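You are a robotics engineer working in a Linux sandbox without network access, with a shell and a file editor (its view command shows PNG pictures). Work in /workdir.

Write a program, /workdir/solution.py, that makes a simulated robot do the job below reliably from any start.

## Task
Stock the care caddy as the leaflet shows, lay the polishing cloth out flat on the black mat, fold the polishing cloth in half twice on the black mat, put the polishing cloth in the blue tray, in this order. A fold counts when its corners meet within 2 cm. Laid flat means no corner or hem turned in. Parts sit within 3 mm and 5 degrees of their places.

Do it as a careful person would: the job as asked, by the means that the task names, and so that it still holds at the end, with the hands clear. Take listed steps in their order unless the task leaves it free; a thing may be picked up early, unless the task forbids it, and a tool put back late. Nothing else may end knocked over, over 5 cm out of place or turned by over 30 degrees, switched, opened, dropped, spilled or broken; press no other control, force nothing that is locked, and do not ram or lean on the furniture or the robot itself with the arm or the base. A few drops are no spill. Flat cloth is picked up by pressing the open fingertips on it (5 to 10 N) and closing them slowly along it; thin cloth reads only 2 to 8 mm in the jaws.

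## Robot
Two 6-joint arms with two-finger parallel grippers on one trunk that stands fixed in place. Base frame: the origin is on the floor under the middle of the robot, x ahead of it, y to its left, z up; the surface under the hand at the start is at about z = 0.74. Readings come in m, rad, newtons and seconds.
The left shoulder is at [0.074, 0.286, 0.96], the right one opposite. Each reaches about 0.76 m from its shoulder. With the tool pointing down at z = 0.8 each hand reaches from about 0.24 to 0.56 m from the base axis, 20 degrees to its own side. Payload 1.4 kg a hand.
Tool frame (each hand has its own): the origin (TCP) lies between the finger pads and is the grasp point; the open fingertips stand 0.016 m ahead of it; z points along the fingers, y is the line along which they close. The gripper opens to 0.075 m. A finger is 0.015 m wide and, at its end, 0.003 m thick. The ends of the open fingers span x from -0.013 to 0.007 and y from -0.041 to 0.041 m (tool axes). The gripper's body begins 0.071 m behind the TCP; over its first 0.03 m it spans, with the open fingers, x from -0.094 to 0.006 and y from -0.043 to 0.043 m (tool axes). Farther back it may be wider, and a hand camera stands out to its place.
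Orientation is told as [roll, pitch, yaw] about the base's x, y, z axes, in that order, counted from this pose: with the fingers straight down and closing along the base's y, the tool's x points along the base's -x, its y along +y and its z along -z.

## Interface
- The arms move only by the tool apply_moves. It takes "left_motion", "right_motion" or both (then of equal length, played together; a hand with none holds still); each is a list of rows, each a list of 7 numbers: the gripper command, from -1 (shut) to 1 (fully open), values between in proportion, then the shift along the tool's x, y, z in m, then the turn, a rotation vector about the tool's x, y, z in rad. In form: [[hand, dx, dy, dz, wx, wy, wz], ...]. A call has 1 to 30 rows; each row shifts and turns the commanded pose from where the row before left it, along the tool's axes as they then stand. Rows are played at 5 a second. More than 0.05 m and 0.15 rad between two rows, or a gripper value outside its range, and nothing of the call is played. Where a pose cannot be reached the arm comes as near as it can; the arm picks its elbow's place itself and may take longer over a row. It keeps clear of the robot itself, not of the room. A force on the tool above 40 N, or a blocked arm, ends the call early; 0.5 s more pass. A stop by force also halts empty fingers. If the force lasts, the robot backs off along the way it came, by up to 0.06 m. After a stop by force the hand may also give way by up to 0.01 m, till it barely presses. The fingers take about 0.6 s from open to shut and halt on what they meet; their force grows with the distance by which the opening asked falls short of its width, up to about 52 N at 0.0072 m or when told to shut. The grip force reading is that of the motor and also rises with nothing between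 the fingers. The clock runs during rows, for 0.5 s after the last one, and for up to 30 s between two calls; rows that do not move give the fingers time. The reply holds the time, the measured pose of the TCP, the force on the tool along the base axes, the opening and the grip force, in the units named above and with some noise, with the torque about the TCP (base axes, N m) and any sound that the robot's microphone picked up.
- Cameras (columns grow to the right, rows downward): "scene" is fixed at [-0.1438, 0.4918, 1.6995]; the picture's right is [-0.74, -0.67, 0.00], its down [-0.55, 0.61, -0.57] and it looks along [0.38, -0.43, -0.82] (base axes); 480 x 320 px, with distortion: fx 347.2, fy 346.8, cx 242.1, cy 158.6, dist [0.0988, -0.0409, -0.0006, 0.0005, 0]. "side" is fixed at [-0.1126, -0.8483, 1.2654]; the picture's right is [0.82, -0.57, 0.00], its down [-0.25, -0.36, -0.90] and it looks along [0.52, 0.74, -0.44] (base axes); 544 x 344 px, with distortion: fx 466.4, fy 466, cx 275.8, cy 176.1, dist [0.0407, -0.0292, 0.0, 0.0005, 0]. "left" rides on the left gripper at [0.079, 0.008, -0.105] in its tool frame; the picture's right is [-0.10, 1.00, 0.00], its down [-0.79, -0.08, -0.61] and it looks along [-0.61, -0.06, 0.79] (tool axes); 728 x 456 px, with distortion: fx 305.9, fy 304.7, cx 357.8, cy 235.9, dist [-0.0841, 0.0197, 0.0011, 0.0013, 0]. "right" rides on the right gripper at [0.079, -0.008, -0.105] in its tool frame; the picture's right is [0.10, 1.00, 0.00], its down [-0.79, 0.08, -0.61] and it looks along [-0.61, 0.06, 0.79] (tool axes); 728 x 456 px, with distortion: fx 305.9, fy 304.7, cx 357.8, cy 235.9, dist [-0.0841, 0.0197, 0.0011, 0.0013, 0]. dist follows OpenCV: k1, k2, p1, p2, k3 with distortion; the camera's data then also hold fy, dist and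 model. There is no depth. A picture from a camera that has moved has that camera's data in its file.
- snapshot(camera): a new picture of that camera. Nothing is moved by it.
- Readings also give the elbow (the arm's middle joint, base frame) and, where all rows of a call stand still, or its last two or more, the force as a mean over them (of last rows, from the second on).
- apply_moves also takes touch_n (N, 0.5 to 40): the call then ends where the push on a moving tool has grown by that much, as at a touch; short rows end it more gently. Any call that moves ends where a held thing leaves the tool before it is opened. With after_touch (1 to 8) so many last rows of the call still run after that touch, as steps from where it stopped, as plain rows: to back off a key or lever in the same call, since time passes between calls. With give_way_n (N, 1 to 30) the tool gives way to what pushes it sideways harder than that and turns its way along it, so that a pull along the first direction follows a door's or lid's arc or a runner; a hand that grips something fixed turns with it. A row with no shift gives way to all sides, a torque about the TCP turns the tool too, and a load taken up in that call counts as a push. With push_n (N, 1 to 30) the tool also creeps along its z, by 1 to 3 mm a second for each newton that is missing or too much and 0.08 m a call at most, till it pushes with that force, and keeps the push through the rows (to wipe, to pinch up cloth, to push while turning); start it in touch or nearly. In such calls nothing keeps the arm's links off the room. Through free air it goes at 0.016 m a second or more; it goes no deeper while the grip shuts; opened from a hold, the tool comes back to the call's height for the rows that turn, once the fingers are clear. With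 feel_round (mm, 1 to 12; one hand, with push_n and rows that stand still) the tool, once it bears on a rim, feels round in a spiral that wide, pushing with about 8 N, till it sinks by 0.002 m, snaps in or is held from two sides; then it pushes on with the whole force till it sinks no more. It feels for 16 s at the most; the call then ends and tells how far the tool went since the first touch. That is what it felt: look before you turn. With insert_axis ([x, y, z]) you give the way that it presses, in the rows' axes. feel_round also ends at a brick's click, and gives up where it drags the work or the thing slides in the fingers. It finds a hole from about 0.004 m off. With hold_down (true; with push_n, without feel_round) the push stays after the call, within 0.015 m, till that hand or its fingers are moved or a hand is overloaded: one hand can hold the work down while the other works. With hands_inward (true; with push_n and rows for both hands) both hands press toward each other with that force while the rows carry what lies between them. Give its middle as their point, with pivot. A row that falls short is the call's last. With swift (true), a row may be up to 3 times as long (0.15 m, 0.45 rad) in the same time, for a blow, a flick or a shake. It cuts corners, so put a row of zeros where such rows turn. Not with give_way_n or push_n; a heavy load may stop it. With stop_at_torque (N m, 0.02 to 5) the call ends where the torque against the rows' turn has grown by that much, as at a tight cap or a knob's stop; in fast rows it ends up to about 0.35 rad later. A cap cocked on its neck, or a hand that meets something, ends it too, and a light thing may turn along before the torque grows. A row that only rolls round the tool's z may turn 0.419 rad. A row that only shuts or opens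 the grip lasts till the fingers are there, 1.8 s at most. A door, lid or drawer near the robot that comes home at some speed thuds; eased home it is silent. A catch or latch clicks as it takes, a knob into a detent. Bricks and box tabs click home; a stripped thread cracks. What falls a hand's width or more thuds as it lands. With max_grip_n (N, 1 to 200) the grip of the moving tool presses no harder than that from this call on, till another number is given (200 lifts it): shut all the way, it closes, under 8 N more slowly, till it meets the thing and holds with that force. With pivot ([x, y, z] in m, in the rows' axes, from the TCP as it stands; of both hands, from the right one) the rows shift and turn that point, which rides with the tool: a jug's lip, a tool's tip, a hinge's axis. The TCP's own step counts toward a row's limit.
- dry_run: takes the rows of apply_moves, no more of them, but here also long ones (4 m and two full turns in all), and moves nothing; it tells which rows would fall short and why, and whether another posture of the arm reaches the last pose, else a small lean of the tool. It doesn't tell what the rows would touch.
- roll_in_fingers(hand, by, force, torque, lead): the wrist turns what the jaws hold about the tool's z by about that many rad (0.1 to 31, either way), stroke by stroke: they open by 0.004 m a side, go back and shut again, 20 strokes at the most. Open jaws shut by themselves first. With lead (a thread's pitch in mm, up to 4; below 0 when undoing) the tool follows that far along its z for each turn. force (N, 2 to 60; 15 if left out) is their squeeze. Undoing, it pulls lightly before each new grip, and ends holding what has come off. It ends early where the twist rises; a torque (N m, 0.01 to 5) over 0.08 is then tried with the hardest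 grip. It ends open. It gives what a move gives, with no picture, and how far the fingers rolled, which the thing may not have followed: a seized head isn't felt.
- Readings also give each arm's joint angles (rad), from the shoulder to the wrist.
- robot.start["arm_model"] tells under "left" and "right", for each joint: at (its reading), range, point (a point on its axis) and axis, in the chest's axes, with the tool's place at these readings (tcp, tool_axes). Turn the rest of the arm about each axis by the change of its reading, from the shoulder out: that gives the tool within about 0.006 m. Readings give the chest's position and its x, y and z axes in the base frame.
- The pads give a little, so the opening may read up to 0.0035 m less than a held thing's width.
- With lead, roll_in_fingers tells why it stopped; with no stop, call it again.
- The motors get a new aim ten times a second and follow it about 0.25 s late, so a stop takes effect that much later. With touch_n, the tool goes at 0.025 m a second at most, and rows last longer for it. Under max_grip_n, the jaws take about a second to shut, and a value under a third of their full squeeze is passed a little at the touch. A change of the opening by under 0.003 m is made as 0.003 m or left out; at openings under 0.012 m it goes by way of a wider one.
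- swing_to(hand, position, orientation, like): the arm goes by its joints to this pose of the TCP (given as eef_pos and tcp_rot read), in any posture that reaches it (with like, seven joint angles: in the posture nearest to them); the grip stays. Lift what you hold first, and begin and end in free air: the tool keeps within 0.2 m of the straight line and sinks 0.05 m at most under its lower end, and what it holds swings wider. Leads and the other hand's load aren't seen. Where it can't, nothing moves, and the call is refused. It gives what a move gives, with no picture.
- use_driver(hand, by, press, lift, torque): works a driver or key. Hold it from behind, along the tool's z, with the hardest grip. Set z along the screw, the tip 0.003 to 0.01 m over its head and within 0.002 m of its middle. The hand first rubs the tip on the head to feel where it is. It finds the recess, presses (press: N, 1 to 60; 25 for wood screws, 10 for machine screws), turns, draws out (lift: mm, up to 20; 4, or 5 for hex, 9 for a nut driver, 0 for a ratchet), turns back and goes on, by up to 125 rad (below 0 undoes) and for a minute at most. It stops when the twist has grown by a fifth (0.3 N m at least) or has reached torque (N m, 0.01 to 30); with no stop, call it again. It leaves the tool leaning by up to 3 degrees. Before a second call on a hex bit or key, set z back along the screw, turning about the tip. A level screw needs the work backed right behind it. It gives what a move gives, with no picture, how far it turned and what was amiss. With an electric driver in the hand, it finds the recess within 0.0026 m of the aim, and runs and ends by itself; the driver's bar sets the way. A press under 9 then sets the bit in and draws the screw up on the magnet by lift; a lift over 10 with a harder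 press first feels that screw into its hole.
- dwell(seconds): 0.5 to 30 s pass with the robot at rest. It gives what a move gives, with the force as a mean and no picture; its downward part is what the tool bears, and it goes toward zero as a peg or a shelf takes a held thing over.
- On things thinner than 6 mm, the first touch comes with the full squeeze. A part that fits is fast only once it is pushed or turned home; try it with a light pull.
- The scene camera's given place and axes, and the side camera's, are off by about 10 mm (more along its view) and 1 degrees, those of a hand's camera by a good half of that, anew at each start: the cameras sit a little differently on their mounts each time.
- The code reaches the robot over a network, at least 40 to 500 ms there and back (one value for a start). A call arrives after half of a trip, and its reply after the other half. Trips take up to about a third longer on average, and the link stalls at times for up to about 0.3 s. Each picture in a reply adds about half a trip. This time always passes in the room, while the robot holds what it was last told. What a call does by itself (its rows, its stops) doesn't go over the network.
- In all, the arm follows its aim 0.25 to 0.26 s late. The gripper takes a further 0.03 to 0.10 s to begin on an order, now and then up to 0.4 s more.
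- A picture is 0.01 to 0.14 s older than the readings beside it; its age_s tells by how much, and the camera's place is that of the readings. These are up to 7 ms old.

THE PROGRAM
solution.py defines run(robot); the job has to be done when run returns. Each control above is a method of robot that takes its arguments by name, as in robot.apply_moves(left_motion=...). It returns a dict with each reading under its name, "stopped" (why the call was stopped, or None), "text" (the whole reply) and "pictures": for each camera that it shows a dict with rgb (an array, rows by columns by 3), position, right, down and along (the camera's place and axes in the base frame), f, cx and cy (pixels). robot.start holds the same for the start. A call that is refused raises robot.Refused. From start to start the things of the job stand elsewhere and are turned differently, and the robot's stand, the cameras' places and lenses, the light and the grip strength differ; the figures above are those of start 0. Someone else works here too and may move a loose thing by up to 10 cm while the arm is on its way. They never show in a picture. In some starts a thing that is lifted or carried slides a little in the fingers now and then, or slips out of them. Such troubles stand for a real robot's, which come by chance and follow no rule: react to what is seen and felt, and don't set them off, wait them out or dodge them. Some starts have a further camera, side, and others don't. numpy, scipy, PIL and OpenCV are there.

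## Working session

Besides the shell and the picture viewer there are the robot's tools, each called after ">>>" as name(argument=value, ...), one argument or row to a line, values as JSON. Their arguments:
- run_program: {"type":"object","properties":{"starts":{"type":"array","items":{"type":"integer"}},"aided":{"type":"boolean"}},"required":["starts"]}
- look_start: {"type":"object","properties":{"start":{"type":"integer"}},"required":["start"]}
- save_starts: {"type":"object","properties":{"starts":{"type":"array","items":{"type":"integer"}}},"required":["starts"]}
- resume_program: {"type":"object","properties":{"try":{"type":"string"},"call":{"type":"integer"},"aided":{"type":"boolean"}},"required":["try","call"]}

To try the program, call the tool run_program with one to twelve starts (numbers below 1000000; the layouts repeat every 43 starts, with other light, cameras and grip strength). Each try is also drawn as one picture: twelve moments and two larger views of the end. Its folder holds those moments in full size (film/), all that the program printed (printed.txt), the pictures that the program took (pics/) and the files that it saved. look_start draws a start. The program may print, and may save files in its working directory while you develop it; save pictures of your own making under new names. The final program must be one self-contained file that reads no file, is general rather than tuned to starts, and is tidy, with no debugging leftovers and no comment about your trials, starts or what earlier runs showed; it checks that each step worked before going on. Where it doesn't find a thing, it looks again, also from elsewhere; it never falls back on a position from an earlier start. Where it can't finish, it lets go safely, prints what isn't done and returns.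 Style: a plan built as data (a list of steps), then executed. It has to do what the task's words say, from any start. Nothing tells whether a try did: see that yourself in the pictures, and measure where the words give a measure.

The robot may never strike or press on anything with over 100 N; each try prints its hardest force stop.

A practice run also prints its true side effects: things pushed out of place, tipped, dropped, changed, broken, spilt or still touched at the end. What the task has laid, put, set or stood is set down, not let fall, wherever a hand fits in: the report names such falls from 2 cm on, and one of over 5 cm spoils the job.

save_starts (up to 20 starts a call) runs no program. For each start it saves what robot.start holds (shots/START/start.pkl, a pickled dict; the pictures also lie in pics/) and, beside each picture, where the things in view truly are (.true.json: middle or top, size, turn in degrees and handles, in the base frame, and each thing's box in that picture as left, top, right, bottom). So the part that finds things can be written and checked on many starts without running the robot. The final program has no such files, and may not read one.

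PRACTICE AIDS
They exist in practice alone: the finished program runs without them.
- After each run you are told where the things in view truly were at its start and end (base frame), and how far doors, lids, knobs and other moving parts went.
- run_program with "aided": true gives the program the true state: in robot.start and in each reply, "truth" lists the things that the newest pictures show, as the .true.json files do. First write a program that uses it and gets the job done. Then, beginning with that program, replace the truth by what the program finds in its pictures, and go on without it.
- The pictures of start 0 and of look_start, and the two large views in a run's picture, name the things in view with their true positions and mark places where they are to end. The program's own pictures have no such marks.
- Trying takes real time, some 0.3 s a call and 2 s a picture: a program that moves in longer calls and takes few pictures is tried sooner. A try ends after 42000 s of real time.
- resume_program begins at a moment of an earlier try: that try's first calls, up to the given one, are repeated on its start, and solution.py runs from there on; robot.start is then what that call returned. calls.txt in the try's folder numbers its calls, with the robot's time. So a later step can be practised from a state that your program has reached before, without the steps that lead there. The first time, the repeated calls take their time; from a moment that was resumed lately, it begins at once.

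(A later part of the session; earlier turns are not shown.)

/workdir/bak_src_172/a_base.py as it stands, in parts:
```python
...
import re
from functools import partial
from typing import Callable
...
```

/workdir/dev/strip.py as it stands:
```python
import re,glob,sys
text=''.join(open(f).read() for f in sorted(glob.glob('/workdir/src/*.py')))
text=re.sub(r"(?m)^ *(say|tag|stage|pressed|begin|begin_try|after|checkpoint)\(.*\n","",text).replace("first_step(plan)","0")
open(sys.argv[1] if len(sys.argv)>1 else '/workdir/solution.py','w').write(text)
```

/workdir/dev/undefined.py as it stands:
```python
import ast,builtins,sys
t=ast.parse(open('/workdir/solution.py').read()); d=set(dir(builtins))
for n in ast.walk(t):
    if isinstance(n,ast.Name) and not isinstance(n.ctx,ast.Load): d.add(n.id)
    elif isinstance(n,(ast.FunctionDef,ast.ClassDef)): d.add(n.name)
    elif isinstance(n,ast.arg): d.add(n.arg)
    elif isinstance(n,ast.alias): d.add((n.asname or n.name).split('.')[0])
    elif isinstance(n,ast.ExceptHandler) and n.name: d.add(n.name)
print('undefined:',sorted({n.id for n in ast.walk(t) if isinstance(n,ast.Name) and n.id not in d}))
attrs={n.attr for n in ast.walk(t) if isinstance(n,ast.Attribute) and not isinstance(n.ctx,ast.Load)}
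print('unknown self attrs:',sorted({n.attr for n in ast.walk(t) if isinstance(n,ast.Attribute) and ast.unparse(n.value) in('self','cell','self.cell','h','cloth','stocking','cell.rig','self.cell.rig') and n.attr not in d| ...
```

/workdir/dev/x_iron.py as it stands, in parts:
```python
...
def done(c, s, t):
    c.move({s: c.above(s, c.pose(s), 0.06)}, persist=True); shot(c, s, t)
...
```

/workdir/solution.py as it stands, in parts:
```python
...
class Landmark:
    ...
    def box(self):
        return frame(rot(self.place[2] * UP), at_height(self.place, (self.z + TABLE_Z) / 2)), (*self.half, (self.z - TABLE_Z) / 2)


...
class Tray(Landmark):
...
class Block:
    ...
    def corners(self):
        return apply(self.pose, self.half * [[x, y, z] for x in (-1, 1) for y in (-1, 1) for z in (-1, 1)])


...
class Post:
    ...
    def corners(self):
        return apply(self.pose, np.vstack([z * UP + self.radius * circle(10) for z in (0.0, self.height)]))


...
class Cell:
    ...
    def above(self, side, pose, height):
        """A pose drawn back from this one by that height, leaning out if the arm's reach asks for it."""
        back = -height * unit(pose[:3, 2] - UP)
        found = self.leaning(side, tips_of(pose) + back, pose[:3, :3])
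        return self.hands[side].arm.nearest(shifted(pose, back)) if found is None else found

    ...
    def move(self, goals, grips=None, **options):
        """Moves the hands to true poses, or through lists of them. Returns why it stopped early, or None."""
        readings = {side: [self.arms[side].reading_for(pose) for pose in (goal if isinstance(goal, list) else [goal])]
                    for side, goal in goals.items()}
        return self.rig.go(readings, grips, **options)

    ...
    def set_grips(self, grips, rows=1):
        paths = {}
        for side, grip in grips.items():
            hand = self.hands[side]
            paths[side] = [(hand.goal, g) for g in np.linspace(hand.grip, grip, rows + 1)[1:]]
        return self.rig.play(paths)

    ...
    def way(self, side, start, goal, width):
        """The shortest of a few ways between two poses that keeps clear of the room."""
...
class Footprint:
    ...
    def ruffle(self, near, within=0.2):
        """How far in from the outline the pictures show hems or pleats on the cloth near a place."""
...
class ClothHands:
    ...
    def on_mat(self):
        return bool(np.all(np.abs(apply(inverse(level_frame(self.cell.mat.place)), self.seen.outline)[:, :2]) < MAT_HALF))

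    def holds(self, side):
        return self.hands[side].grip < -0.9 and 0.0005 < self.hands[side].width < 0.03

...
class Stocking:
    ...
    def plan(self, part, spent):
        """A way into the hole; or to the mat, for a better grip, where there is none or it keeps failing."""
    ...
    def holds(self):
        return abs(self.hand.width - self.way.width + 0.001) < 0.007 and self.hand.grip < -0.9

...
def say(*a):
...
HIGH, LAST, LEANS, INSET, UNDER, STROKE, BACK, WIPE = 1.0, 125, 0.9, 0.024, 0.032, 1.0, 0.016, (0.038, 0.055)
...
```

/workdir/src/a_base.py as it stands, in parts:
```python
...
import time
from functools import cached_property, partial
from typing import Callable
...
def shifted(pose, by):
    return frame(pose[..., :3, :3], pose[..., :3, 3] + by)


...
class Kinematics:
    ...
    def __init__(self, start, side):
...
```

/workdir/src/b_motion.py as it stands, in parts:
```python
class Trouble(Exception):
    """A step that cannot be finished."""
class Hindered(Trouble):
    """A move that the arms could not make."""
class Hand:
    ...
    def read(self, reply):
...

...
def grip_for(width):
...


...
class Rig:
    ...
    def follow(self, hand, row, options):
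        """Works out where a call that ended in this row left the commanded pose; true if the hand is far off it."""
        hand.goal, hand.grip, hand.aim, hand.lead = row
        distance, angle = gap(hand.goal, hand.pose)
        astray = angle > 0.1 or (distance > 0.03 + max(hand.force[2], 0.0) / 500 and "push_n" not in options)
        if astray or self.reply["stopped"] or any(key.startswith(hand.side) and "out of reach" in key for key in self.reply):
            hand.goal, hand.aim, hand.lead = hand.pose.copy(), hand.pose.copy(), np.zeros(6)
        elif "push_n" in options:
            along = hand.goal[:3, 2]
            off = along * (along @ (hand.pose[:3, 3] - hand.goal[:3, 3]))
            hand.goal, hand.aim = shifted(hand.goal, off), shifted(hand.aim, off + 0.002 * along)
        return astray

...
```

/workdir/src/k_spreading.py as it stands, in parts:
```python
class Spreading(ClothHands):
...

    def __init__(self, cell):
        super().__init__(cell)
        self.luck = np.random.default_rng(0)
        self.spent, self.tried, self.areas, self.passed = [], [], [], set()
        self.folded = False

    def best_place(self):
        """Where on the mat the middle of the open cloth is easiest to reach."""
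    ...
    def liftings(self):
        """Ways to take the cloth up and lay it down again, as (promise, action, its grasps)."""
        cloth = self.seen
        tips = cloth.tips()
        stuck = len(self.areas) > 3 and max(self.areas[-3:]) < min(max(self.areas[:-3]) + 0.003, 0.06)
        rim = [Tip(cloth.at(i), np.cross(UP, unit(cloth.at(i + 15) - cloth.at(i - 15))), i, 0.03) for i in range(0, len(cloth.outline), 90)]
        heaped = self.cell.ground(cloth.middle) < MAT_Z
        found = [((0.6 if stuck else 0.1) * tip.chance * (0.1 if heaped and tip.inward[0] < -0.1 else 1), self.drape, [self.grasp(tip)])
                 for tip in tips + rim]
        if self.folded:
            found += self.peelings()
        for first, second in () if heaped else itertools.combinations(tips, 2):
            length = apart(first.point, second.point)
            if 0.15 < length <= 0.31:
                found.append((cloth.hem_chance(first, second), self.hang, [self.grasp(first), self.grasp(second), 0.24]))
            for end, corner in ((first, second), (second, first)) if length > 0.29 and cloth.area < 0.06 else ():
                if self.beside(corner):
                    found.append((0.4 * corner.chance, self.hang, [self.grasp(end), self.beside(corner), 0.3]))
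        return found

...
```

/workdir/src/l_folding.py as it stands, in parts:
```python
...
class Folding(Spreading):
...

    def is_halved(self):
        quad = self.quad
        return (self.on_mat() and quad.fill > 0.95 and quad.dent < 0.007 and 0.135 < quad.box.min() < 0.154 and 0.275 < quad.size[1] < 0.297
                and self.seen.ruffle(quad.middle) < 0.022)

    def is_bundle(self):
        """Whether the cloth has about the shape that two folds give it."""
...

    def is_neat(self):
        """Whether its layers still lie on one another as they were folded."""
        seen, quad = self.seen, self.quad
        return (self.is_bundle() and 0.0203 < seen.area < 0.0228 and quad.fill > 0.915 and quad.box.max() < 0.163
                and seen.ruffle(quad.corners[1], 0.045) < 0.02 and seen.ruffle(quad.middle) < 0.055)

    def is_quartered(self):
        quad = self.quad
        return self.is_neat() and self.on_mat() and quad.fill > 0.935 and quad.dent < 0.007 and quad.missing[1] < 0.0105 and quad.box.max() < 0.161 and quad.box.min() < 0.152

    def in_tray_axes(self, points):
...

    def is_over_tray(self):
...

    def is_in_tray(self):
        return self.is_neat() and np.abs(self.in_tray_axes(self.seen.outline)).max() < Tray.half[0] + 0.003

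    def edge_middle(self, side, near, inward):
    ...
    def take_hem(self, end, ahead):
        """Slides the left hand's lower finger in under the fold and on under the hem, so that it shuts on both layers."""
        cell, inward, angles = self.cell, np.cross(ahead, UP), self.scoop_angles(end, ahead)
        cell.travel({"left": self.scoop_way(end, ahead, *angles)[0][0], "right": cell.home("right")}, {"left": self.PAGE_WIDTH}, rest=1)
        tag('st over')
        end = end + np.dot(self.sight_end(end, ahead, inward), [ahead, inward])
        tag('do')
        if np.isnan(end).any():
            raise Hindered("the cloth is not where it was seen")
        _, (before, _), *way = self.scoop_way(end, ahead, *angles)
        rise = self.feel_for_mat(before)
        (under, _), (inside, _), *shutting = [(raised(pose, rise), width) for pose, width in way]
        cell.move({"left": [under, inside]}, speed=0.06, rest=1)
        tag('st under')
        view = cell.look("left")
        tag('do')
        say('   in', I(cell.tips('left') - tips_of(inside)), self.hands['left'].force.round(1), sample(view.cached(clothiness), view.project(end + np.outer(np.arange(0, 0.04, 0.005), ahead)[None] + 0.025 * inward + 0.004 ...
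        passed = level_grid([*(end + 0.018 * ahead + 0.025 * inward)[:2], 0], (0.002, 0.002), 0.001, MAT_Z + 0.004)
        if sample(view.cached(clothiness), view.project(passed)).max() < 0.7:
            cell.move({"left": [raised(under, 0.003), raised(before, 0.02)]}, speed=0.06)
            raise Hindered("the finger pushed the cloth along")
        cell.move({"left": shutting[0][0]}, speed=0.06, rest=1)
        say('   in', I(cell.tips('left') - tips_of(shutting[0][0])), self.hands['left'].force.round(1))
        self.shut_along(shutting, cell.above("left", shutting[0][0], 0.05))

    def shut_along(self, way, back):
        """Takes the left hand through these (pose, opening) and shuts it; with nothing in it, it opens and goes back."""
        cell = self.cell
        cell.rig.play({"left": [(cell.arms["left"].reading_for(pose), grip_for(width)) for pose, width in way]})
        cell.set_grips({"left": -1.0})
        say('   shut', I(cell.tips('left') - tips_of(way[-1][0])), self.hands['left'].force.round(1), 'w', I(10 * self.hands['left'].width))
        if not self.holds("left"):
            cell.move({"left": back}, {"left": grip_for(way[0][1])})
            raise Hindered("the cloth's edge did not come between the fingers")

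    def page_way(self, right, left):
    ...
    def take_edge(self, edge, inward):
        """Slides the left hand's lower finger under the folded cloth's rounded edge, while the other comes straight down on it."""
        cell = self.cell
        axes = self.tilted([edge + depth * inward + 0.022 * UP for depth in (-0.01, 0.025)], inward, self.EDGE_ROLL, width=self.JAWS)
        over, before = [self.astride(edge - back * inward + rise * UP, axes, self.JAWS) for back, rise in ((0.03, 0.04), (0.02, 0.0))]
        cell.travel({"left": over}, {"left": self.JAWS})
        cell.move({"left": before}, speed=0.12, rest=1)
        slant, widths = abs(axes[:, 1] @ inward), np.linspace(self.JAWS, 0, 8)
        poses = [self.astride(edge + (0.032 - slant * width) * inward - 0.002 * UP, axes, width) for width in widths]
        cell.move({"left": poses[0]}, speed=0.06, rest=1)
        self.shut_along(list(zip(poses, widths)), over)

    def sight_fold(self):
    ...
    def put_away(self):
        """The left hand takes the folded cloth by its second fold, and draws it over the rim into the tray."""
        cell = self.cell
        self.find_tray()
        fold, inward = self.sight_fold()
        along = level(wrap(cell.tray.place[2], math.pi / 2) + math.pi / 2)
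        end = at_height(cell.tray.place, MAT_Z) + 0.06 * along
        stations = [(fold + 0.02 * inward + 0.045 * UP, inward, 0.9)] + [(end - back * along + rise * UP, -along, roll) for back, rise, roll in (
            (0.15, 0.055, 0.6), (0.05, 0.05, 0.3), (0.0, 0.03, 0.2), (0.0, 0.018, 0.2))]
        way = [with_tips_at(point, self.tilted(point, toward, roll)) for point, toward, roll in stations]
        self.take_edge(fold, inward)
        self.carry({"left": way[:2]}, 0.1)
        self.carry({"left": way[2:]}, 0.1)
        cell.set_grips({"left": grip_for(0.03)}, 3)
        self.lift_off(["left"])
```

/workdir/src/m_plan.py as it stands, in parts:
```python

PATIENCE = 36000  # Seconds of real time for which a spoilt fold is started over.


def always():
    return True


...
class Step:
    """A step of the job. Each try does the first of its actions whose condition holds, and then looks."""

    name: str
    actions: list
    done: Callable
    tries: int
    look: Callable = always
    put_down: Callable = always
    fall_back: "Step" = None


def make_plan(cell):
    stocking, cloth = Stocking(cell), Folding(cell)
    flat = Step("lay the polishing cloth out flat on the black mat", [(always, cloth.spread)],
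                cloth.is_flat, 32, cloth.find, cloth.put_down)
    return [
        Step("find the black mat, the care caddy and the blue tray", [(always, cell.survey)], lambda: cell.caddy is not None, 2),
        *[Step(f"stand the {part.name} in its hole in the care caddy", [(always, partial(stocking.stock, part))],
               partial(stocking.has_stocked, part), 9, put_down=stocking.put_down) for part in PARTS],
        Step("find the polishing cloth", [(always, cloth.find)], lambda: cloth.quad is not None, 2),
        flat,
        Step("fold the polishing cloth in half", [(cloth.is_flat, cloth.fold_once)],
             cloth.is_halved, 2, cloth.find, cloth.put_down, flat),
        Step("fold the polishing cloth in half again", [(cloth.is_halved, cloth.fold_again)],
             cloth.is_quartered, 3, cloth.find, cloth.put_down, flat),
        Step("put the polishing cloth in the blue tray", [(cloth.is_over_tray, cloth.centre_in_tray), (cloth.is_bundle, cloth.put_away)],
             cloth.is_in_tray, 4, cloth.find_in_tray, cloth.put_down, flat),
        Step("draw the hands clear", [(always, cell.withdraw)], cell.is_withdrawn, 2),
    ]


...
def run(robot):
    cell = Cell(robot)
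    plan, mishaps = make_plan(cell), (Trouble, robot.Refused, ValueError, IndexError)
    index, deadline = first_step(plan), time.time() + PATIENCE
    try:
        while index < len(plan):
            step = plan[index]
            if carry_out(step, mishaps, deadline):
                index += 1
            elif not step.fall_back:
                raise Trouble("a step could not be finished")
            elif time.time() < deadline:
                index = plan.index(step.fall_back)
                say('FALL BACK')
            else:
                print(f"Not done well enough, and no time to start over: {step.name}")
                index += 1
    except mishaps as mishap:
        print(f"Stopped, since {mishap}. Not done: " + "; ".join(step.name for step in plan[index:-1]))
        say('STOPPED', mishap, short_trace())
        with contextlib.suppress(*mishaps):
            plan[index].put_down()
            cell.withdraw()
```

```bash
cd /workdir; cp -r src bak_src_181; cat > dev/edit182.py <<'EOF'
def sub(path, old, new):
    t = open(path).read(); assert t.count(old) == 1, (path, old, t.count(old)); open(path, 'w').write(t.replace(old, new))
sub('src/a_base.py', 'from functools import cached_property, partial', 'from functools import partial') if 'cached_property' not in ''.join(open(f).read() for f in __import__('glob').glob('src/[b-z]*.py')) else None
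sub('src/b_motion.py', '''        astray = angle > 0.1 or (distance > 0.03 + max(hand.force[2], 0.0) / 500 and "push_n" not in options)''',
'''        load = max(hand.force[2], 0.0)
        astray = angle > 0.1 + load / 80 or (distance > 0.03 + load / 500 and "push_n" not in options)''')
L = 'src/l_folding.py'
sub(L, '''    def is_halved(self):
        quad = self.quad
        return (self.on_mat() and quad.fill > 0.95 and''', '''    def __init__(self, cell):
        super().__init__(cell)
        self.two_layers, self.deliveries = 0.00203, 0

    def is_halved(self):
        quad = self.quad
        return (self.on_mat() and quad.fill > 0.953 and''')
sub(L, '''        return (self.is_bundle() and 0.0203 < seen.area < 0.0228 and quad.fill > 0.915 and quad.box.max() < 0.163
                and seen.ruffle(quad.corners[1], 0.045) < 0.02 and seen.ruffle(quad.middle) < 0.055)

    def is_quartered(self):
        quad = self.quad
        return self.is_neat() and self.on_mat() and quad.fill > 0.935 and quad.dent < 0.007 and quad.missing[1] < 0.0105 and quad.box.max() < 0.161 and quad.box.min() < 0.152
''', '''        return (0.0198 < seen.area < 0.0228 and quad.fill > 0.93 and quad.dent < 0.007 and quad.box.max() < 0.161 and quad.box.min() < 0.152
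                and seen.ruffle(quad.corners[1], 0.045) < 0.02 and seen.ruffle(quad.middle) < 0.04)

    def is_quartered(self):
        return self.is_neat() and self.on_mat() and self.quad.fill > 0.935 and self.quad.missing[1] < 0.0105
''')
sub(L, '''    def is_in_tray(self):
        return self.is_neat() and np.abs(self.in_tray_axes(self.seen.outline)).max() < Tray.half[0] + 0.003
''', '''    def is_beside_tray(self):
        return self.is_bundle() and not self.is_over_tray()

    def is_on_rim(self):
        return self.is_over_tray() and np.abs(self.in_tray_axes(self.seen.outline)).max() > Tray.half[0] + 0.003

    def is_put_away(self):
        """Whether it lies neatly in the tray; less strict with each delivery, since taking it out again nudges the tray."""
        return (self.is_over_tray() and not self.is_on_rim() and self.is_neat()
                and self.seen.ruffle(self.quad.middle) < 0.01 + 0.003 * self.deliveries)
''')
sub(L, '''        self.shut_along(shutting, cell.above("left", shutting[0][0], 0.05))

    def shut_along(self, way, back):
        """Takes the left hand through these (pose, opening) and shuts it; with nothing in it, it opens and goes back."""
''', '''        self.shut_along(shutting)
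        if not self.holds("left") or self.hands["left"].width < self.two_layers:
            self.two_layers -= 0.0001  # A strong grip makes the cloth read thinner.
            self.back_out(shifted(shutting[-1][0], -0.045 * shutting[-1][0][:3, 2]))

    def shut_along(self, way):
        """Takes the left hand through these (pose, opening), and shuts it."""
''')
sub(L, '''        if not self.holds("left"):
            cell.move({"left": back}, {"left": grip_for(way[0][1])})
            raise Hindered("the cloth's edge did not come between the fingers")
''', '''
    def back_out(self, pose):
        self.cell.set_grips({"left": grip_for(0.02)}, 3)
        self.cell.move({"left": pose}, speed=0.1, persist=True)
        raise Hindered("not all of the cloth's edge came between the fingers")
''')
sub(L, '''        self.shut_along(list(zip(poses, widths)), over)
''', '''        self.shut_along(zip(poses, widths))
        if not self.holds("left"):
            self.back_out(over)
''')
sub(L, "        self.shut_along(zip(poses, widths))", "        self.shut_along(list(zip(poses, widths)))")
sub(L, '''        self.take_edge(fold, inward)
''', '''        self.take_edge(fold, inward)
        self.deliveries += 1
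''')
sub('src/k_spreading.py', '''        stuck = len(self.areas) > 3 and max(self.areas[-3:]) < min(max(self.areas[:-3]) + 0.003, 0.06)
''', '''        lately, earlier = self.areas[-3:], self.areas[:-3]
        stuck = earlier and (max(lately) < min(max(earlier) + 0.003, 0.06) or min(lately) > 0.075)
''')
P = 'src/m_plan.py'
sub(P, '''PATIENCE = 36000  # Seconds of real time for which a spoilt fold is started over.


def always():
    return True
''', '''PATIENCE = 10500  # Seconds of real time after which nothing is tried again.
LAST_ROUND = 2200  # With fewer seconds left than this, a roughly folded cloth is not opened again.


def always():
    return True


def never():
    return False
''')
sub(P, '''    fall_back: "Step" = None
''', '''    fall_back: "Step" = None
    roughly_done: Callable = never
''')
sub(P, 'cloth.is_flat, 32,', 'cloth.is_flat, 120,')
sub(P, 'cloth.is_quartered, 3, cloth.find, cloth.put_down, flat),', 'cloth.is_quartered, 3, cloth.find, cloth.put_down, flat, cloth.is_bundle),')
sub(P, '''[(cloth.is_over_tray, cloth.centre_in_tray), (cloth.is_bundle, cloth.put_away)],
             cloth.is_in_tray, 4, cloth.find_in_tray, cloth.put_down, flat),''', '''[(cloth.is_on_rim, cloth.centre_in_tray), (cloth.is_beside_tray, cloth.put_away)],
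             cloth.is_put_away, 4, cloth.find_in_tray, cloth.put_down, flat, cloth.is_over_tray),''')
sub(P, '''    plan, mishaps = make_plan(cell), (Trouble, robot.Refused, ValueError, IndexError)
''', '''    plan, mishaps = make_plan(cell), (Trouble, robot.Refused, ArithmeticError, LookupError, TypeError, ValueError, cv2.error)
''')
sub(P, '''            elif not step.fall_back:
                raise Trouble("a step could not be finished")
            elif time.time() < deadline:
                index = plan.index(step.fall_back)
                say('FALL BACK')
            else:
                print(f"Not done well enough, and no time to start over: {step.name}")
                index += 1
''', '''            elif time.time() > deadline - LAST_ROUND and step.roughly_done():
                print(f"Only roughly done, with no time to start over: {step.name}")
                index += 1
            elif time.time() < deadline and step.fall_back:
                print(f"Not done well enough, so the cloth is laid out again: {step.name}")
                index = plan.index(step.fall_back)
            else:
                raise Trouble("a step could not be finished")
''')
EOF
python3 dev/edit182.py && python3 dev/strip.py && python3 dev/undefined.py; python3 -m py_compile solution.py && wc solution.py; grep -n "cached_property\|is_in_tray\|signal\.\|truth\|open(" solution.py; grep -n "#" solution.py
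```

```text
undefined: []
unknown self attrs: []
  2857  18341 155173 solution.py
1736:        score = signal.fftconvolve(lines, ring / ring.sum() * np.exp(-2j * np.angle(offsets)), "same").real
502:# A finger's corners as (tool x, distance outward from its inner face, tool z).
568:# The leaflet's plan: each part's hole as (x, y, radius) from the caddy's middle, x away from the robot.
883:# Balls (x, y, z, radius; tool axes) that cover a finger from its inner face outward, and the rest of the hand.
1629:    BLUR = 0.011  # the share by which blurred edges make it seem farther off than it is
1630:    TURNING = np.array([0.3, 0.06, 0.08])  # how much more its tints vary when it lies on its side
1789:    DIP = 0.003  # how far a slanted part's near edge lies below the middle of its foot
1790:    # The way of a part's foot into its hole, as (outward, upward, slant) from the middle of the rim.
1793:    TRIES = [(0, 0), (0, 0), (0.002, 0.0015), (0.002, -0.0015), (-0.003, 0)]  # outward and sideways of where the hole is seen
2485:    # The way of the fingers as they lay the doubled cloth down, as (distance before the end, height, roll).
2489:    # The hand that turns a half over: its place from the fold and from the hem, its opening, its heading, and how far it wipes.
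2670:            self.two_layers -= 0.0001  # A strong grip makes the cloth read thinner.
2775:PATIENCE = 10500  # Seconds of real time after which nothing is tried again.
2776:LAST_ROUND = 2200  # With fewer seconds left than this, a roughly folded cloth is not opened again.
```

```bash
cd /workdir; cat src/j_stocking.py
```

```text
class Carry:
    """A way to move a part: the hand's poses at both ends and between, the part's width there and the opening for it."""

    def __init__(self, cost, grip, end, width, opening):
        self.cost, self.grip, self.end, self.width, self.opening = cost, grip, end, width, opening
        self.stations = None


class Stocking:
    """Finding the parts and standing each in its hole, with the right hand."""

    SIDE = "right"
    STANCES = [(0.17, 0.24, 0.0), (0.13, 0.24, -0.7), (0.13, 0.24, 0.7), (0.03, 0.22, 0.0), (0.24, 0.3, -0.3)]
    DIP = 0.003  # how far a slanted part's near edge lies below the middle of its foot
    # The way of a part's foot into its hole, as (outward, upward, slant) from the middle of the rim.
    ENTRY = (0.006, 0.009, 1)
    DIVE = [(0.004, 0.0, 1), (-0.003, -0.005, 1), (-0.001, -0.009, 0), (0.0, -HOLE_DEPTH - 0.003, 0)]
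    TRIES = [(0, 0), (0, 0), (0.002, 0.0015), (0.002, -0.0015), (-0.003, 0)]  # outward and sideways of where the hole is seen

    def __init__(self, cell):
        self.cell, self.hand, self.things = cell, cell.hands[self.SIDE], cell.room.things
        self.loose, self.poses = list(PARTS), {}
        self.spent = {part: [] for part in PARTS}
        self.way = self.held = None

    def note(self, part, pose):
        self.poses[part] = pose
        self.things[part.name] = part.post(pose)

    def forget(self, part):
        self.poses.pop(part, None)
        self.things.pop(part.name, None)

    def note_caddy(self, caddy):
        self.cell.caddy = caddy
        self.things["caddy"] = Block(*caddy.box())
        for part in set(PARTS) - set(self.loose):
            self.note(part, self.seat_of(part))

    def seat_of(self, part):
        return standing(self.cell.caddy.hole(part.name) - HOLE_DEPTH * UP)

    def stands(self, part):
        pose = self.poses[part]
        return pose[2, 2] > 0.99 and pose[2, 3] < MAT_Z + 0.003 and self.things["caddy"].distance(pose[:3, 3]) > 0.005

    def masked(self, view):
        """Pixels that the parts cover."""
        return np.any([view.hidden] + [view.covered_by(part.post(pose).corners(), 3) for part, pose in self.poses.items()], axis=0)

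    def spot(self, view):
        """Notes where the picture shows loose parts standing on the table, and returns those."""
        found = []
        for part in self.loose:
            for foot in part.candidates(view, self.cell.mat.place + [-0.02, -0.28, 0], (0.28, 0.42), 18):
                pose = standing(at_height(foot, self.cell.ground(foot)))
                if self.things["caddy"].distance(foot + 0.01 * UP) > 0.005 and part.oddness(view, pose[None])[0] < 11:
                    seen, share = part.match(view, pose, (4, 3), [0.01, 0.01, 0.003] + [0.001] * 3)
                    found.append((min(share, 0.75) - part.oddness(view, seen[None])[0] / 14, part, at_height(seen[:3, 3], pose[2, 3])))
        taken = {}
        for score, part, foot in sorted(found, key=lambda f: -f[0]):
            if score > 0.25 and part not in taken and all(apart(foot, at) > 0.028 for at in taken.values()):
                taken[part] = foot
                self.note(part, standing(foot))
        return set(taken)

    def spot_tumbled(self, part, views, centre, half, least):
        """Notes how the pictures show a part lying; true if they do."""
        found = []
        for view in views:
            own = view.hidden
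            view.hidden = np.any([own] + [view.covered_by(thing.corners()) for name, thing in self.things.items()
                                          if name == "leaflet" or name in HOLES and name != part.name], axis=0)
            found.append(part.tumbled(view, centre, half))
            view.hidden = own
        score, pose = max(found, key=lambda f: f[0])
        say('  tumbled', part.name, [round(f[0], 2) for f in found], pose is not None and (apply(pose, part.height / 2 * UP), pose[:3, 2]), TR(part.name))
        if score > least:
            self.note(part, frame(rot(math.acos(pose[2, 2]) * unit(np.cross(UP, pose[:3, 2]))) @ rot(heading(pose[:3, 2]) * UP), pose[:3, 3]))
        return score > least

    def search(self, part):
        """Looks for the loose parts, from one place after another till it has seen them all; true if it saw this one."""
        cell, seen, views = self.cell, set(), []
        for stance in self.STANCES:
            view = cell.look_at(self.SIDE, cell.caddy.place, *stance)
            if not seen:
                score, caddy = locate(view, Caddy, cell.caddy.place, 0.13, 30, self.masked(view))
                if score > 0.3 and apart(caddy.place, cell.caddy.place) > 0.012:
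                    cell.caddy = caddy
                if not self.poses:
                    cell.learn([view], [cell.mat, cell.caddy])
                self.note_caddy(cell.caddy)
            seen |= self.spot(view)
            views.append(view)
            if len(seen) == len(self.loose):
                return True
        for beside in (0.2, -0.2, None):
            seen |= {other for other in self.loose
                     if other not in seen and self.spot_tumbled(other, views, cell.caddy.place - [0.06, 0, 0], 0.36, 0.52)}
            if part in seen or beside is None:
                return part in seen
            views = [cell.look_at(self.SIDE, cell.caddy.place + [0, beside, 0], back, 0.22, 3 * beside) for back in (0.15, 0.0)]
            seen |= self.spot(views[0]) | self.spot(views[1])

    @staticmethod
    def holding(part, pose, yaw, lean):
        """The hand's pose when it holds the part at this pose."""
        return pose @ frame(tool_axes(yaw, lean), part.grip_height * UP)

    def slant(self, part, outward):
        """The turn that leans a part's top toward the robot."""
        return math.asin(self.DIP / part.radius) * np.cross(outward, UP)

    def tightness(self, part, poses, lean, width, skip=()):
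        """Yaws at which the hand can come down on a part that stands at these poses, with a cost for each."""
        foot = poses[0][:3, 3]
        radial = self.cell.radial(self.SIDE, foot)
        yaws = radial + np.radians(np.arange(-105, 106, 15))
        grips = np.array([raised(self.holding(part, pose, yaws, lean), rise) for pose in poses for rise in (0.0, 0.025, 0.06)])
        room = self.cell.room_at(self.SIDE, grips, width, (part.name, *skip)).min(axis=0)
        eyes = (grips[2] @ self.cell.arms[self.SIDE].mount())[:, :3, 3]
        blind = eyes[:, 0] + (foot[0] - part.radius - eyes[:, 0]) * (eyes[:, 2] - TRUNK_Z) / (eyes[:, 2] - foot[2]) < TRUNK_X + 0.008
        return [(120 * max(0.016 - r, 0) + 0.15 * abs(yaw - radial) + 2 * b, yaw) for r, yaw, b in zip(room, yaws, blind) if r > 0.001]

    def ways_to_hole(self, part):
        """All ways to carry a standing part into its hole."""
        pose, seat, opening = self.poses[part], self.seat_of(part), min(OPEN_WIDTH, part.grip_width + 0.024)
        entry = seat @ frame(rot(self.slant(part, level(self.cell.radial(self.SIDE, seat[:3, 3])))), HOLE_DEPTH * UP)
        ways = []
        for lean in np.radians([0, 8, 16, 24, 32]):
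            placings = [(cost, yaw, self.holding(part, seat, yaw, lean))
                        for cost, yaw in self.tightness(part, [seat, entry], lean, part.free_width, ["caddy"])]
            for picking, first in self.tightness(part, [pose], lean, opening):
                grip = self.holding(part, pose, first, lean)
                ways += [Carry(picking + 1.5 * placing + abs(lean - 0.15) + 0.1 * abs(last - first), grip, end, part.grip_width, opening)
                         for placing, last, end in placings]
        return ways

    def tumbled_grips(self, part):
        """The likeliest grips on a tumbled part, across it or end to end, as (cost, pose in its axes, width, opening)."""
        cell, side, pose = self.cell, self.SIDE, self.poses[part]
        yaws, leans, backs = map(np.ravel, np.meshgrid(np.radians(np.arange(0, 360, 30)), np.radians(np.arange(-180, 180, 6)), (0.002, 0.008)))
        hands = frame(tool_axes(yaws, leans), np.zeros(3)) @ standing(-np.outer(backs, UP))
        kinds = [(0.5 * np.abs(leans), standing((part.grip_height - 0.004) * UP), part.grip_width),
                 (2 + 99 * np.abs(np.sin(yaws)), frame(rot([math.pi / 2, 0, 0]), part.height / 2 * UP), part.height)]
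        kinds += [(2 + 0.5 * np.abs(leans), standing((low + high) / 2 * UP), 2 * radius)
                  for low, high, radius in part.walls if 2 * radius < part.grip_width - 0.01]
        found = []
        for cost, centre, width in kinds:
            for spare in [spare for spare in (0.021, 0.008) if width + spare <= OPEN_WIDTH + 1e-6]:
                poses = pose @ centre @ hands
                middles, radii = cell.balls(side, poses, width + spare)
                room = np.min([cell.room_at(side, raised(poses, rise), width + spare, [part.name]) for rise in (0.0, 0.025, 0.06)], axis=0)
                free = (np.min(middles[..., 2] - radii, axis=1) > cell.ground(pose[:3, 3]) + 0.001) & (poses[:, 2, 2] < -0.6)
                costs = cost + 100 * np.maximum(0.014 - room, 0) + 20 * backs + 2 * np.abs(poses[:, 2, 1]) - 90 * spare
                found += [(costs[i], centre @ hands[i], width, width + spare) for i in np.flatnonzero(free & (room > -0.002) & (costs < 9))]
        return sorted(found, key=lambda f: f[0])[:40]

    def ways_to_mat(self, part):
        """Ways to stand a part on the mat, or else to lay it there the way it is best taken."""
        cell, side, pose, ways = self.cell, self.SIDE, self.poses[part], []
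        for picking, grip, width, opening in self.tumbled_grips(part):
            for spot in cell.mat.place + [[0.04, -0.11, 0], [-0.04, -0.11, 0], [-0.11, -0.11, 0]]:
                inward = cell.radial(side, spot) + math.pi
                turns = [(4 * abs(tilt), rot(yaw * UP) @ rot(tilt * grip[:3, 1])) for yaw in np.radians(np.arange(0, 360, 15))
                         for tilt in (0.0, 0.1, -0.1, 0.2, -0.2) if abs(grip[2, 1]) < 0.5]
                turns += [(4 + 0.2 * abs(aside) + 20 * abs(spot[0] - 0.39), rot((inward + aside - heading(pose[:3, 2])) * UP) @ pose[:3, :3])
                          for aside in (0.0, 0.8, -0.8, 1.6, -1.6)]
                axes = np.array([turn for _, turn in turns])
                lowest = (part.corners() @ axes[:, 2].T).min(axis=0)
                ends = frame(axes, at_height(spot, MAT_Z - 0.002) - np.outer(lowest, UP)) @ grip
                room = np.min([cell.room_at(side, raised(ends, rise), opening, [part.name]) for rise in (0.0, 0.06)], axis=0)
                ways += [Carry(picking + cost + 60 * max(0.014 - r, 0) + 0.2 * gap(pose @ grip, end)[1] + 5 * max(0.3 - spot[0], 0),
                               pose @ grip, end, width, opening) for (cost, _), r, end in zip(turns, room, ends) if r > 0.003]
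        return ways

    def route(self, part, way):
        """Poses that carry the part from above its grip to above its end, as low as the way is clear; or None."""
        points = apply(inverse(way.grip) @ self.poses[part], part.corners())
        aside = np.cross(UP, unit((way.end - way.grip)[:3, 3] * [1, 1, 0]))
        for height, detour in sorted(((h, d) for h in (0.782, 0.812, 0.835, 0.865) for d in (0, 0.05, -0.05, 0.1, -0.1)),
                                     key=lambda choice: choice[0] + 0.2 * abs(choice[1])):
            stations = [raised(pose, max(0.0, height - apply(pose, points)[:, 2].min()))
                        for pose in (way.grip, shifted(blend(way.grip, way.end, 0.5), detour * aside), way.end)]
            fine = np.vstack([blend(a, b, np.linspace(0, 1, 10)) for a, b in zip(stations, stations[1:])])
            room = self.cell.room_at(self.SIDE, fine, way.width, [part.name])
            clear = self.cell.room.distance(apply(fine, points), [part.name]).min(axis=1)
            if all(space.min() > max(0.0, min(0.012, space[0] - 0.001, space[-1] - 0.001)) for space in (room, clear)):
                return stations
        return None

    def choose(self, part, ways, spent):
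        """The cheapest of these ways that the robot can go, or None; grips like those already spent cost more."""
        refused = []
        for way in sorted(ways, key=lambda way: way.cost + sum(gap(way.grip, pose)[1] < 0.2 for pose in spent))[:300]:
            way.stations = not any(np.array_equal(way.grip, pose) for pose in refused) and self.route(part, way)
            if way.stations and not self.cell.can({self.SIDE: [raised(way.grip, 0.06), shifted(way.grip, [-0.004, 0, -0.002])]}, way.opening):
                refused.append(way.grip)
            elif way.stations and self.cell.can({self.SIDE: way.stations + [way.end]}, way.width):
                return way
        return None

    def plan(self, part, spent):
        """A way into the hole; or to the mat, for a better grip, where there is none or it keeps failing."""
        kinds = [self.ways_to_hole, self.ways_to_mat] if self.stands(part) else [self.ways_to_mat]
        for slack, kind in itertools.product((0.0, 0.012, 0.025), kinds[::-1] if len(spent) % 3 == 2 else kinds):
            self.cell.room.slack = slack
            way = self.choose(part, kind(part), spent)
            self.cell.room.slack = 0.0
            if way:
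                return way
        raise Trouble(f"there is no clear way to carry the {part.name}")

    def holds(self):
        return abs(self.hand.width - self.way.width + 0.001) < 0.007 and self.hand.grip < -0.9

    def grip(self):
        """Comes down on a part from just above and takes hold of it."""
        cell, side = self.cell, self.SIDE
        cell.move({side: raised(self.way.grip, 0.035)}, speed=0.1)
        cell.rig.trim([side], 0.002)
        if cell.move({side: self.way.grip}, speed=0.08, rest=1):
            return False
        cell.rig.trim([side])
        cell.set_grips({side: grip_for(self.way.width + 0.004)}, 2)
        cell.set_grips({side: -1.0}, 2)
        return self.holds()

    def fetch(self, part, spent):
        """Plans a way for the part and takes hold of it; false if it is no longer where it was."""
        cell, side = self.cell, self.SIDE
        for _ in range(4):
            known, stood = dict(self.poses), self.stands(part)
            way = self.way = self.plan(part, spent)
            try:
                cell.travel({side: raised(way.grip, 0.06)}, {side: way.opening}, rest=1)
            except Hindered:
                break
            view = cell.look(side)
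            if part not in self.spot(view) and not self.spot_tumbled(part, [view], way.grip[:3, 3], 0.06, 0.5 if stood else 0.35):
                break
            gripped = apply(inverse(known[part]), way.grip[:3, 3]) * UP
            moves = {other: apply(pose, gripped) - apply(known.get(other, np.eye(4)), gripped) for other, pose in self.poses.items()}
            if np.linalg.norm(list(moves.values()), axis=1).max() < 0.015 and known[part][:3, 2] @ self.poses[part][:3, 2] > 0.97:
                way.grip, way.stations[0] = shifted(way.grip, moves[part]), shifted(way.stations[0], moves[part])
                if not self.grip():
                    self.let_go(way.opening)
                    break
                self.held = inverse(cell.pose(side)) @ self.poses[part]
                self.held[1, 3] -= apply(self.held, gripped)[1]
                self.forget(part)
                return True
        spent.append(way.grip)
        return False

    def see_held(self, part, view):
        """Puts right how the part lies in the hand."""
        eye, found = view.mount[:3, 3], []
        for starts in (guesses((0, 0.008, 0.001), (2, 0.006, 0.002)), guesses((0, 0.006, 0.0015), (2, 0.004, 0.002), (4, 0.35, 0.05)),
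                       guesses((0, 0.018, 0.002), (2, 0.018, 0.002), (4, 0.2, 0.1))):
            seen = match_outline(view, part, lambda six: inverse(view.mount) @ nudge(six) @ self.held, (5, 3, 2),
                                 [0.01, 0.003, 0.01, 0.05, 0.3, 0.001], starts=starts)
            found += [(seen[2], shifted(nudge(seen[0]) @ self.held, part.BLUR * eye))] if seen else []
            if seen and seen[2] > 0.62:
                break
        share, held = max(found, key=lambda f: f[0], default=(0.0, None))
        say('  held', round(share, 2), len(found), held is not None and np.degrees(held[:2, 2]))
        if share > 0.4:
            self.held = held

    def see_caddy(self, view, hidden):
        """How the hand truly stands to the caddy, as a shift in its own axes; None if the caddy is not there."""
        caddy = self.cell.caddy
        seen = sight(view, caddy, caddy.place, (6, 4, 3), [0.008] * 3 + [0.01] * 3, hidden, guesses((0, 0.016, 0.002), (1, 0.016, 0.002)))
        return nudge(seen[0]) if seen and seen[2] > 0.6 else None

    def measure(self, part):
        """That shift, from a new picture of the held part over the caddy; None if either is gone."""
        view = self.cell.look(self.SIDE)
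        self.see_held(part, view)
        fix = self.see_caddy(view, self.masked(view) | view.covered_by(apply(view.tool @ self.held, part.corners()), 4))
        return fix if self.holds() else None

    def outward(self):
        """The level direction in which the arm's three pitch joints move the hand."""
        return level(self.hand.arm.solve(self.cell.pose(self.SIDE))[0] * self.hand.arm.axes[0, 2])

    def foot_off(self, part, fix):
        """How far the held part's foot is outward of, beside and above the middle of its hole's rim."""
        off, outward = (self.cell.pose(self.SIDE) @ fix @ self.held)[:3, 3] - self.cell.caddy.hole(part.name), self.outward()
        return np.array([off @ outward, off @ np.cross(UP, outward), off[2]])

    def setting(self, foot, turn=(0, 0, 0), fix=np.eye(4)):
        """The hand's pose in which the held part has its foot at this point, and stands upright but for that turn."""
        axes = (self.cell.pose(self.SIDE) @ fix @ self.held)[:3, :3]
        upright = rot(math.acos(min(axes[2, 2], 1)) * unit(np.cross(axes[:, 2], UP))) @ axes
        return frame(rot(turn) @ upright, foot) @ inverse(self.held) @ inverse(fix)

    def entering(self, part, fix, out, up, slant):
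        foot = self.cell.caddy.hole(part.name) + out * self.outward() + up * UP
        return self.setting(foot, slant * self.slant(part, self.outward()), fix)

    def line_up(self, part, fix):
        """Swings the arm about its first joint till the part is neither left nor right of its hole."""
        lever = apart(self.cell.caddy.hole(part.name), self.hand.arm.base) * self.hand.arm.axes[0, 2]
        for _ in range(5):
            aside = self.foot_off(part, fix)[1]
            say('    aside', self.foot_off(part, fix) * 1000)
            if abs(aside) < 0.0006:
                return
            self.cell.bend(self.SIDE, [[-0.8 * aside / lever, 0, 0, 0, 0, 0]])

    def dive(self, part, fix):
        """Slides the part in aslant, near edge first, and stands it up on its way down, unless the rim stops it."""
        arm = self.hand.arm
        for station in self.DIVE:
            for _ in range(2):
                reading = self.cell.arms[self.SIDE].reading_for(self.entering(part, fix, *station))
                self.cell.bend(self.SIDE, [(arm.solve(reading) - arm.solve(self.hand.pose)) * [0, 1, 1, 1, 0, 0]], speed=0.03)
                say('    at', station, self.foot_off(part, fix) * 1000, self.hand.force)
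                short = self.foot_off(part, fix)[2] - max(station[1], -HOLE_DEPTH)
                if short < 0.003 or self.hand.force[2] > 5:
                    break
            if short > 0.0055 or not self.holds():
                return

    def seat(self, part):
        """Lowers the held part into its hole; true once a picture shows it on the hole's floor."""
        cell, side, first = self.cell, self.SIDE, self.held
        fix = self.measure(part)
        for out, aside in self.TRIES:
            if fix is None or first[:3, 2] @ self.held[:3, 2] < math.cos(0.3):
                return False
            cell.move({side: self.entering(part, fix, *self.ENTRY)}, speed=0.05, rest=1)
            fix = self.measure(part)
            if fix is None:
                return False
            fix = shifted(fix, -cell.pose(side)[:3, :3].T @ (out * self.outward() + aside * np.cross(UP, self.outward())))
            self.line_up(part, fix)
            self.dive(part, fix)
            tag('seated')
            reached, fix = self.foot_off(part, fix)[2], self.measure(part)
            tag('seat')
            say('  down', reached * 1000, fix is not None and self.foot_off(part, fix) * 1000)
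            if fix is not None and (reached + self.foot_off(part, fix)[2]) / 2 < 0.0045 - HOLE_DEPTH:
                if self.foot_off(part, fix)[2] > 0.002 - HOLE_DEPTH:
                    cell.shift({side: -0.004 * UP}, speed=0.03)
                return True
            cell.shift({side: 0.015 * UP}, speed=0.05)
        return False

    def let_go(self, width):
        cell, side = self.cell, self.SIDE
        if self.hand.force[2] > 4:
            cell.shift({side: min(self.hand.force[2] - 2, 10) / 1500 * UP})
        cell.set_grips({side: max(self.hand.grip, grip_for(width))}, 3)
        pose = cell.pose(side)
        cell.move({side: shifted(pose, -0.06 * unit(pose[:3, 2] - UP))}, speed=0.1, persist=True)

    def put_back(self):
        """Carries the held part back to where it stood."""
        cell, side, spot = self.cell, self.SIDE, self.way.grip[:3, 3]
        cell.move({side: [raised(cell.pose(side), 0.02)] + self.way.stations[::-1]}, speed=0.1, persist=True)
        if self.holds():
            cell.move({side: self.setting(at_height(spot, cell.ground(spot) - 0.003))}, speed=0.06, rest=1)

    def set_down(self, part):
        """Lowers the held part on to the mat."""
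        cell, side, end = self.cell, self.SIDE, self.way.end
        self.see_held(part, cell.look(side))
        lowest = apply(end @ self.held, part.corners())[:, 2].min()
        cell.move({side: raised(end, MAT_Z - 0.003 - lowest)}, speed=0.05, rest=1)

    def seated(self, part, view):
        """Whether the picture shows the part upright in its hole."""
        seat = self.seat_of(part)
        fix = self.see_caddy(view, self.masked(view) | view.covered_by(part.post(seat).corners(), 3))
        if fix is not None:
            view.pose = view.tool @ fix @ view.mount
        pose, share = part.match(view, seat, (4, 3), [0.003, 0.003, 0.004, 0.03, 0.03, 0.001],
                                 starts=guesses((0, 0.003, 0.0015), (1, 0.003, 0.0015)))
        off, odd = apply(pose, part.height * UP) - apply(seat, part.height * UP), part.oddness(view, pose[None])[0]
        say('  seated?', off * 1000, np.degrees(pose[:2, 2]), round(share, 2), 'odd', round(odd, 1))
        return share - odd / 50 > 0.28 and np.linalg.norm(off) < 0.008 and pose[2, 2] > math.cos(0.12)

    def attempt(self, part):
        """Finds the part, takes it and carries it one way; true if it is then seen in its hole."""
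        cell, side, spent = self.cell, self.SIDE, self.spent[part]
        tag('search')
        if not self.search(part):
            raise Trouble(f"the {part.name} was not found")
        tag('fetch')
        if not self.fetch(part, spent):
            say('  fetch', part.name, False)
            return False
        way = self.way
        say('  fetch', part.name, True, str([np.round([*tips_of(p), math.degrees(heading(-p[:3, 0])), -math.degrees(math.asin(p[2, 0]))], 3).tolist() for p in (way.grip, way.end)]).replace(' ', ''), self.hand.width)
        tag('seat')
        carried = not cell.move({side: way.stations}, speed=0.1) and self.holds()
        if cell.ground(way.end[:3, 3]) == MAT_Z:
            if carried:
                self.set_down(part)
                spent.clear()
            self.let_go(way.opening)
            say('RIGHTED', carried)
            return False
        done = carried and self.seat(part)
        if not done and self.holds():
            spent += [way.grip, way.grip]
            say('PUT BACK')
            self.put_back()
        self.let_go(part.free_width if done else way.opening)
        tag('check' if done else 'lost')
        done = self.seated(part, cell.look(side)) or done and any(
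            self.seated(part, cell.look_at(side, cell.caddy.place, *stance)) for stance in [(0.08, 0.15, 0.0)] + self.STANCES[:3])
        say('  RESULT', part.name, done, *part_truth(part))
        return done

    def stock(self, part):
        self.cell.travel({"left": self.cell.home("left")})
        if self.attempt(part):
            self.loose.remove(part)
            self.note(part, self.seat_of(part))

    def has_stocked(self, part):
        return part not in self.loose

    def put_down(self):
        if self.way and self.holds():
            self.put_back()
            self.let_go(self.way.opening)
```

```bash
cd /workdir; sed -i 's/^PATIENCE = 10500/PATIENCE = 11200/' src/m_plan.py; python3 dev/strip.py; nproc; for d in 174_start248 177_start248 180_start248; do head -1 runs/$d/log.txt | cut -c1-40; tail -1 runs/$d/log.txt | cut -c1-40; done; cat > /tmp/mock.py <<'EOF'
import sys, types, numpy as np, importlib.util
spec = importlib.util.spec_from_file_location('s', '/workdir/solution.py'); s = importlib.util.module_from_spec(spec); sys.modules['s'] = s; spec.loader.exec_module(s)
NS = types.SimpleNamespace
cell = NS(hands={'right': None}, room=NS(things={}), mat=NS(place=np.array([0.4, 0, 0.])), tray=NS(place=np.array([0.4, 0.35, 0.])), survey=None, withdraw=None, is_withdrawn=None)
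plan = s.make_plan(cell); h = plan[-2].done.__self__
for y in (0, 0.35, 0.39):
    out = np.array([[0.4 + a, y + b, 0.747] for a in (-.073, .073) for b in (-.073, .073)])
    h.seen = NS(area=0.0213, outline=out, middle=out.mean(0), ruffle=lambda *a: 0.005)
    h.quad = NS(fill=0.97, dent=0.002, box=np.array([.148, .149]), corners=out, middle=out.mean(0), missing=np.zeros(4), size=np.array([.148, .149]))
    print(y, h.is_quartered(), h.is_beside_tray(), h.is_on_rim(), h.is_put_away(), h.is_halved(), plan[-2].roughly_done(), plan[-3].roughly_done(), plan[-4].roughly_done())
print([p.name for p in plan])
EOF
./py /tmp/mock.py; sed -n 2660,2692p solution.py; tail -84 solution.py; head -20 solution.py
```

```text
2
[114 t164.4 r10] STATE Sr open 0.99 area
[158 t239.8 r477] END
[114 t164.6 r12] STATE Sr open 0.99 area
[154 t229.6 r421] END
[114 t164.6 r13] STATE Sr open 0.99 area
[159 t225.8 r539] END
0 True True False False False False True False
0.35 False False False True False True True False
0.39 False False True False False True True False
['find the black mat, the care caddy and the blue tray', 'stand the floor oil bottle in its hole in the care caddy', 'stand the beeswax jar in its hole in the care caddy', 'stand the felt buffer in its hole in the care caddy', 'stand the light stain pot in its hole in the care caddy', 'stand the dark stain pot in its hole in the care caddy', 'find the polishing cloth', 'lay the polishing cloth out flat on the black mat', 'fold the polishing cloth in half', 'fold the polishing cloth in half again', 'put the polishing cloth in the blue tray', 'draw the hands clear']
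        (under, _), (inside, _), *shutting = [(raised(pose, rise), width) for pose, width in way]
        cell.move({"left": [under, inside]}, speed=0.06, rest=1)
        view = cell.look("left")
        passed = level_grid([*(end + 0.018 * ahead + 0.025 * inward)[:2], 0], (0.002, 0.002), 0.001, MAT_Z + 0.004)
        if sample(view.cached(clothiness), view.project(passed)).max() < 0.7:
            cell.move({"left": [raised(under, 0.003), raised(before, 0.02)]}, speed=0.06)
            raise Hindered("the finger pushed the cloth along")
        cell.move({"left": shutting[0][0]}, speed=0.06, rest=1)
        self.shut_along(shutting)
        if not self.holds("left") or self.hands["left"].width < self.two_layers:
            self.two_layers -= 0.0001  # A strong grip makes the cloth read thinner.
            self.back_out(shifted(shutting[-1][0], -0.045 * shutting[-1][0][:3, 2]))

    def shut_along(self, way):
        """Takes the left hand through these (pose, opening), and shuts it."""
        cell = self.cell
        cell.rig.play({"left": [(cell.arms["left"].reading_for(pose), grip_for(width)) for pose, width in way]})
        cell.set_grips({"left": -1.0})

    def back_out(self, pose):
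        self.cell.set_grips({"left": grip_for(0.02)}, 3)
        self.cell.move({"left": pose}, speed=0.1, persist=True)
        raise Hindered("not all of the cloth's edge came between the fingers")

    def page_way(self, right, left):
        """Poses on an arch from the fold's left end to its right one, rolled over with the cloth as far as the arm can."""
        cell, along, way = self.cell, unit(left - right), []
        ahead, radius = np.cross(along, UP), apart(left, right) / 2 - self.PAGE_INSET
        landing = np.array([0.8 * np.clip(self.quad.sides[0] - self.quad.sides[2], -0.01, 0.01) - 0.004, 0.011, 0.019])
        for angle in np.radians(np.arange(20, 181, 20)):
            share = angle / math.pi
            point = (left + right) / 2 + ([self.PAGE_DEPTH, radius * math.cos(angle), 0.8 * radius * math.sin(angle)] + share * landing) @ np.array([ahead, along, UP])
            rolls = np.arange(max(0.95 - angle, -0.45), 0.9, 0.04)

PATIENCE = 11200  # Seconds of real time after which nothing is tried again.
LAST_ROUND = 2200  # With fewer seconds left than this, a roughly folded cloth is not opened again.


def always():
    return True


def never():
    return False


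@dataclasses.dataclass
class Step:
    """A step of the job. Each try does the first of its actions whose condition holds, and then looks."""

    name: str
    actions: list
    done: Callable
    tries: int
    look: Callable = always
    put_down: Callable = always
    fall_back: "Step" = None
    roughly_done: Callable = never


def make_plan(cell):
    stocking, cloth = Stocking(cell), Folding(cell)
    flat = Step("lay the polishing cloth out flat on the black mat", [(always, cloth.spread)],
                cloth.is_flat, 120, cloth.find, cloth.put_down)
    return [
        Step("find the black mat, the care caddy and the blue tray", [(always, cell.survey)], lambda: cell.caddy is not None, 2),
        *[Step(f"stand the {part.name} in its hole in the care caddy", [(always, partial(stocking.stock, part))],
               partial(stocking.has_stocked, part), 9, put_down=stocking.put_down) for part in PARTS],
        Step("find the polishing cloth", [(always, cloth.find)], lambda: cloth.quad is not None, 2),
        flat,
        Step("fold the polishing cloth in half", [(cloth.is_flat, cloth.fold_once)],
             cloth.is_halved, 2, cloth.find, cloth.put_down, flat),
        Step("fold the polishing cloth in half again", [(cloth.is_halved, cloth.fold_again)],
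             cloth.is_quartered, 3, cloth.find, cloth.put_down, flat, cloth.is_bundle),
        Step("put the polishing cloth in the blue tray", [(cloth.is_on_rim, cloth.centre_in_tray), (cloth.is_beside_tray, cloth.put_away)],
             cloth.is_put_away, 4, cloth.find_in_tray, cloth.put_down, flat, cloth.is_over_tray),
        Step("draw the hands clear", [(always, cell.withdraw)], cell.is_withdrawn, 2),
    ]


def carry_out(step, mishaps, deadline):
    """Tries a step till it is seen to be done; true if it is."""
    for attempt in range(step.tries):
        action = next((action for applies, action in step.actions if applies()), None)
        if step.done() or action is None or attempt and time.time() > deadline:
            break
        try:
            action()
        except mishaps as mishap:
            print(f"{step.name}: {mishap}")
            step.put_down()
        step.look()
    return step.done()


def run(robot):
    cell = Cell(robot)
    plan, mishaps = make_plan(cell), (Trouble, robot.Refused, ArithmeticError, LookupError, TypeError, ValueError, cv2.error)
    index, deadline = 0, time.time() + PATIENCE
    try:
        while index < len(plan):
            step = plan[index]
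            if carry_out(step, mishaps, deadline):
                index += 1
            elif time.time() > deadline - LAST_ROUND and step.roughly_done():
                print(f"Only roughly done, with no time to start over: {step.name}")
                index += 1
            elif time.time() < deadline and step.fall_back:
                print(f"Not done well enough, so the cloth is laid out again: {step.name}")
                index = plan.index(step.fall_back)
            else:
                raise Trouble("a step could not be finished")
    except mishaps as mishap:
        print(f"Stopped, since {mishap}. Not done: " + "; ".join(step.name for step in plan[index:-1]))
        with contextlib.suppress(*mishaps):
            plan[index].put_down()
            cell.withdraw()
import contextlib
import dataclasses
import itertools
import math
import re
import time
from functools import partial
from typing import Callable

import cv2
import numpy as np
from scipy import ndimage, signal
from scipy.spatial.transform import Rotation

SIDES = ("left", "right")
TABLE_Z = 0.740
MAT_Z = 0.744
OPEN_WIDTH = 0.075
FINGERTIPS = np.array([0.002, 0.0, 0.016])
FINGERS_DOWN = np.diag([-1.0, 1.0, -1.0])
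```

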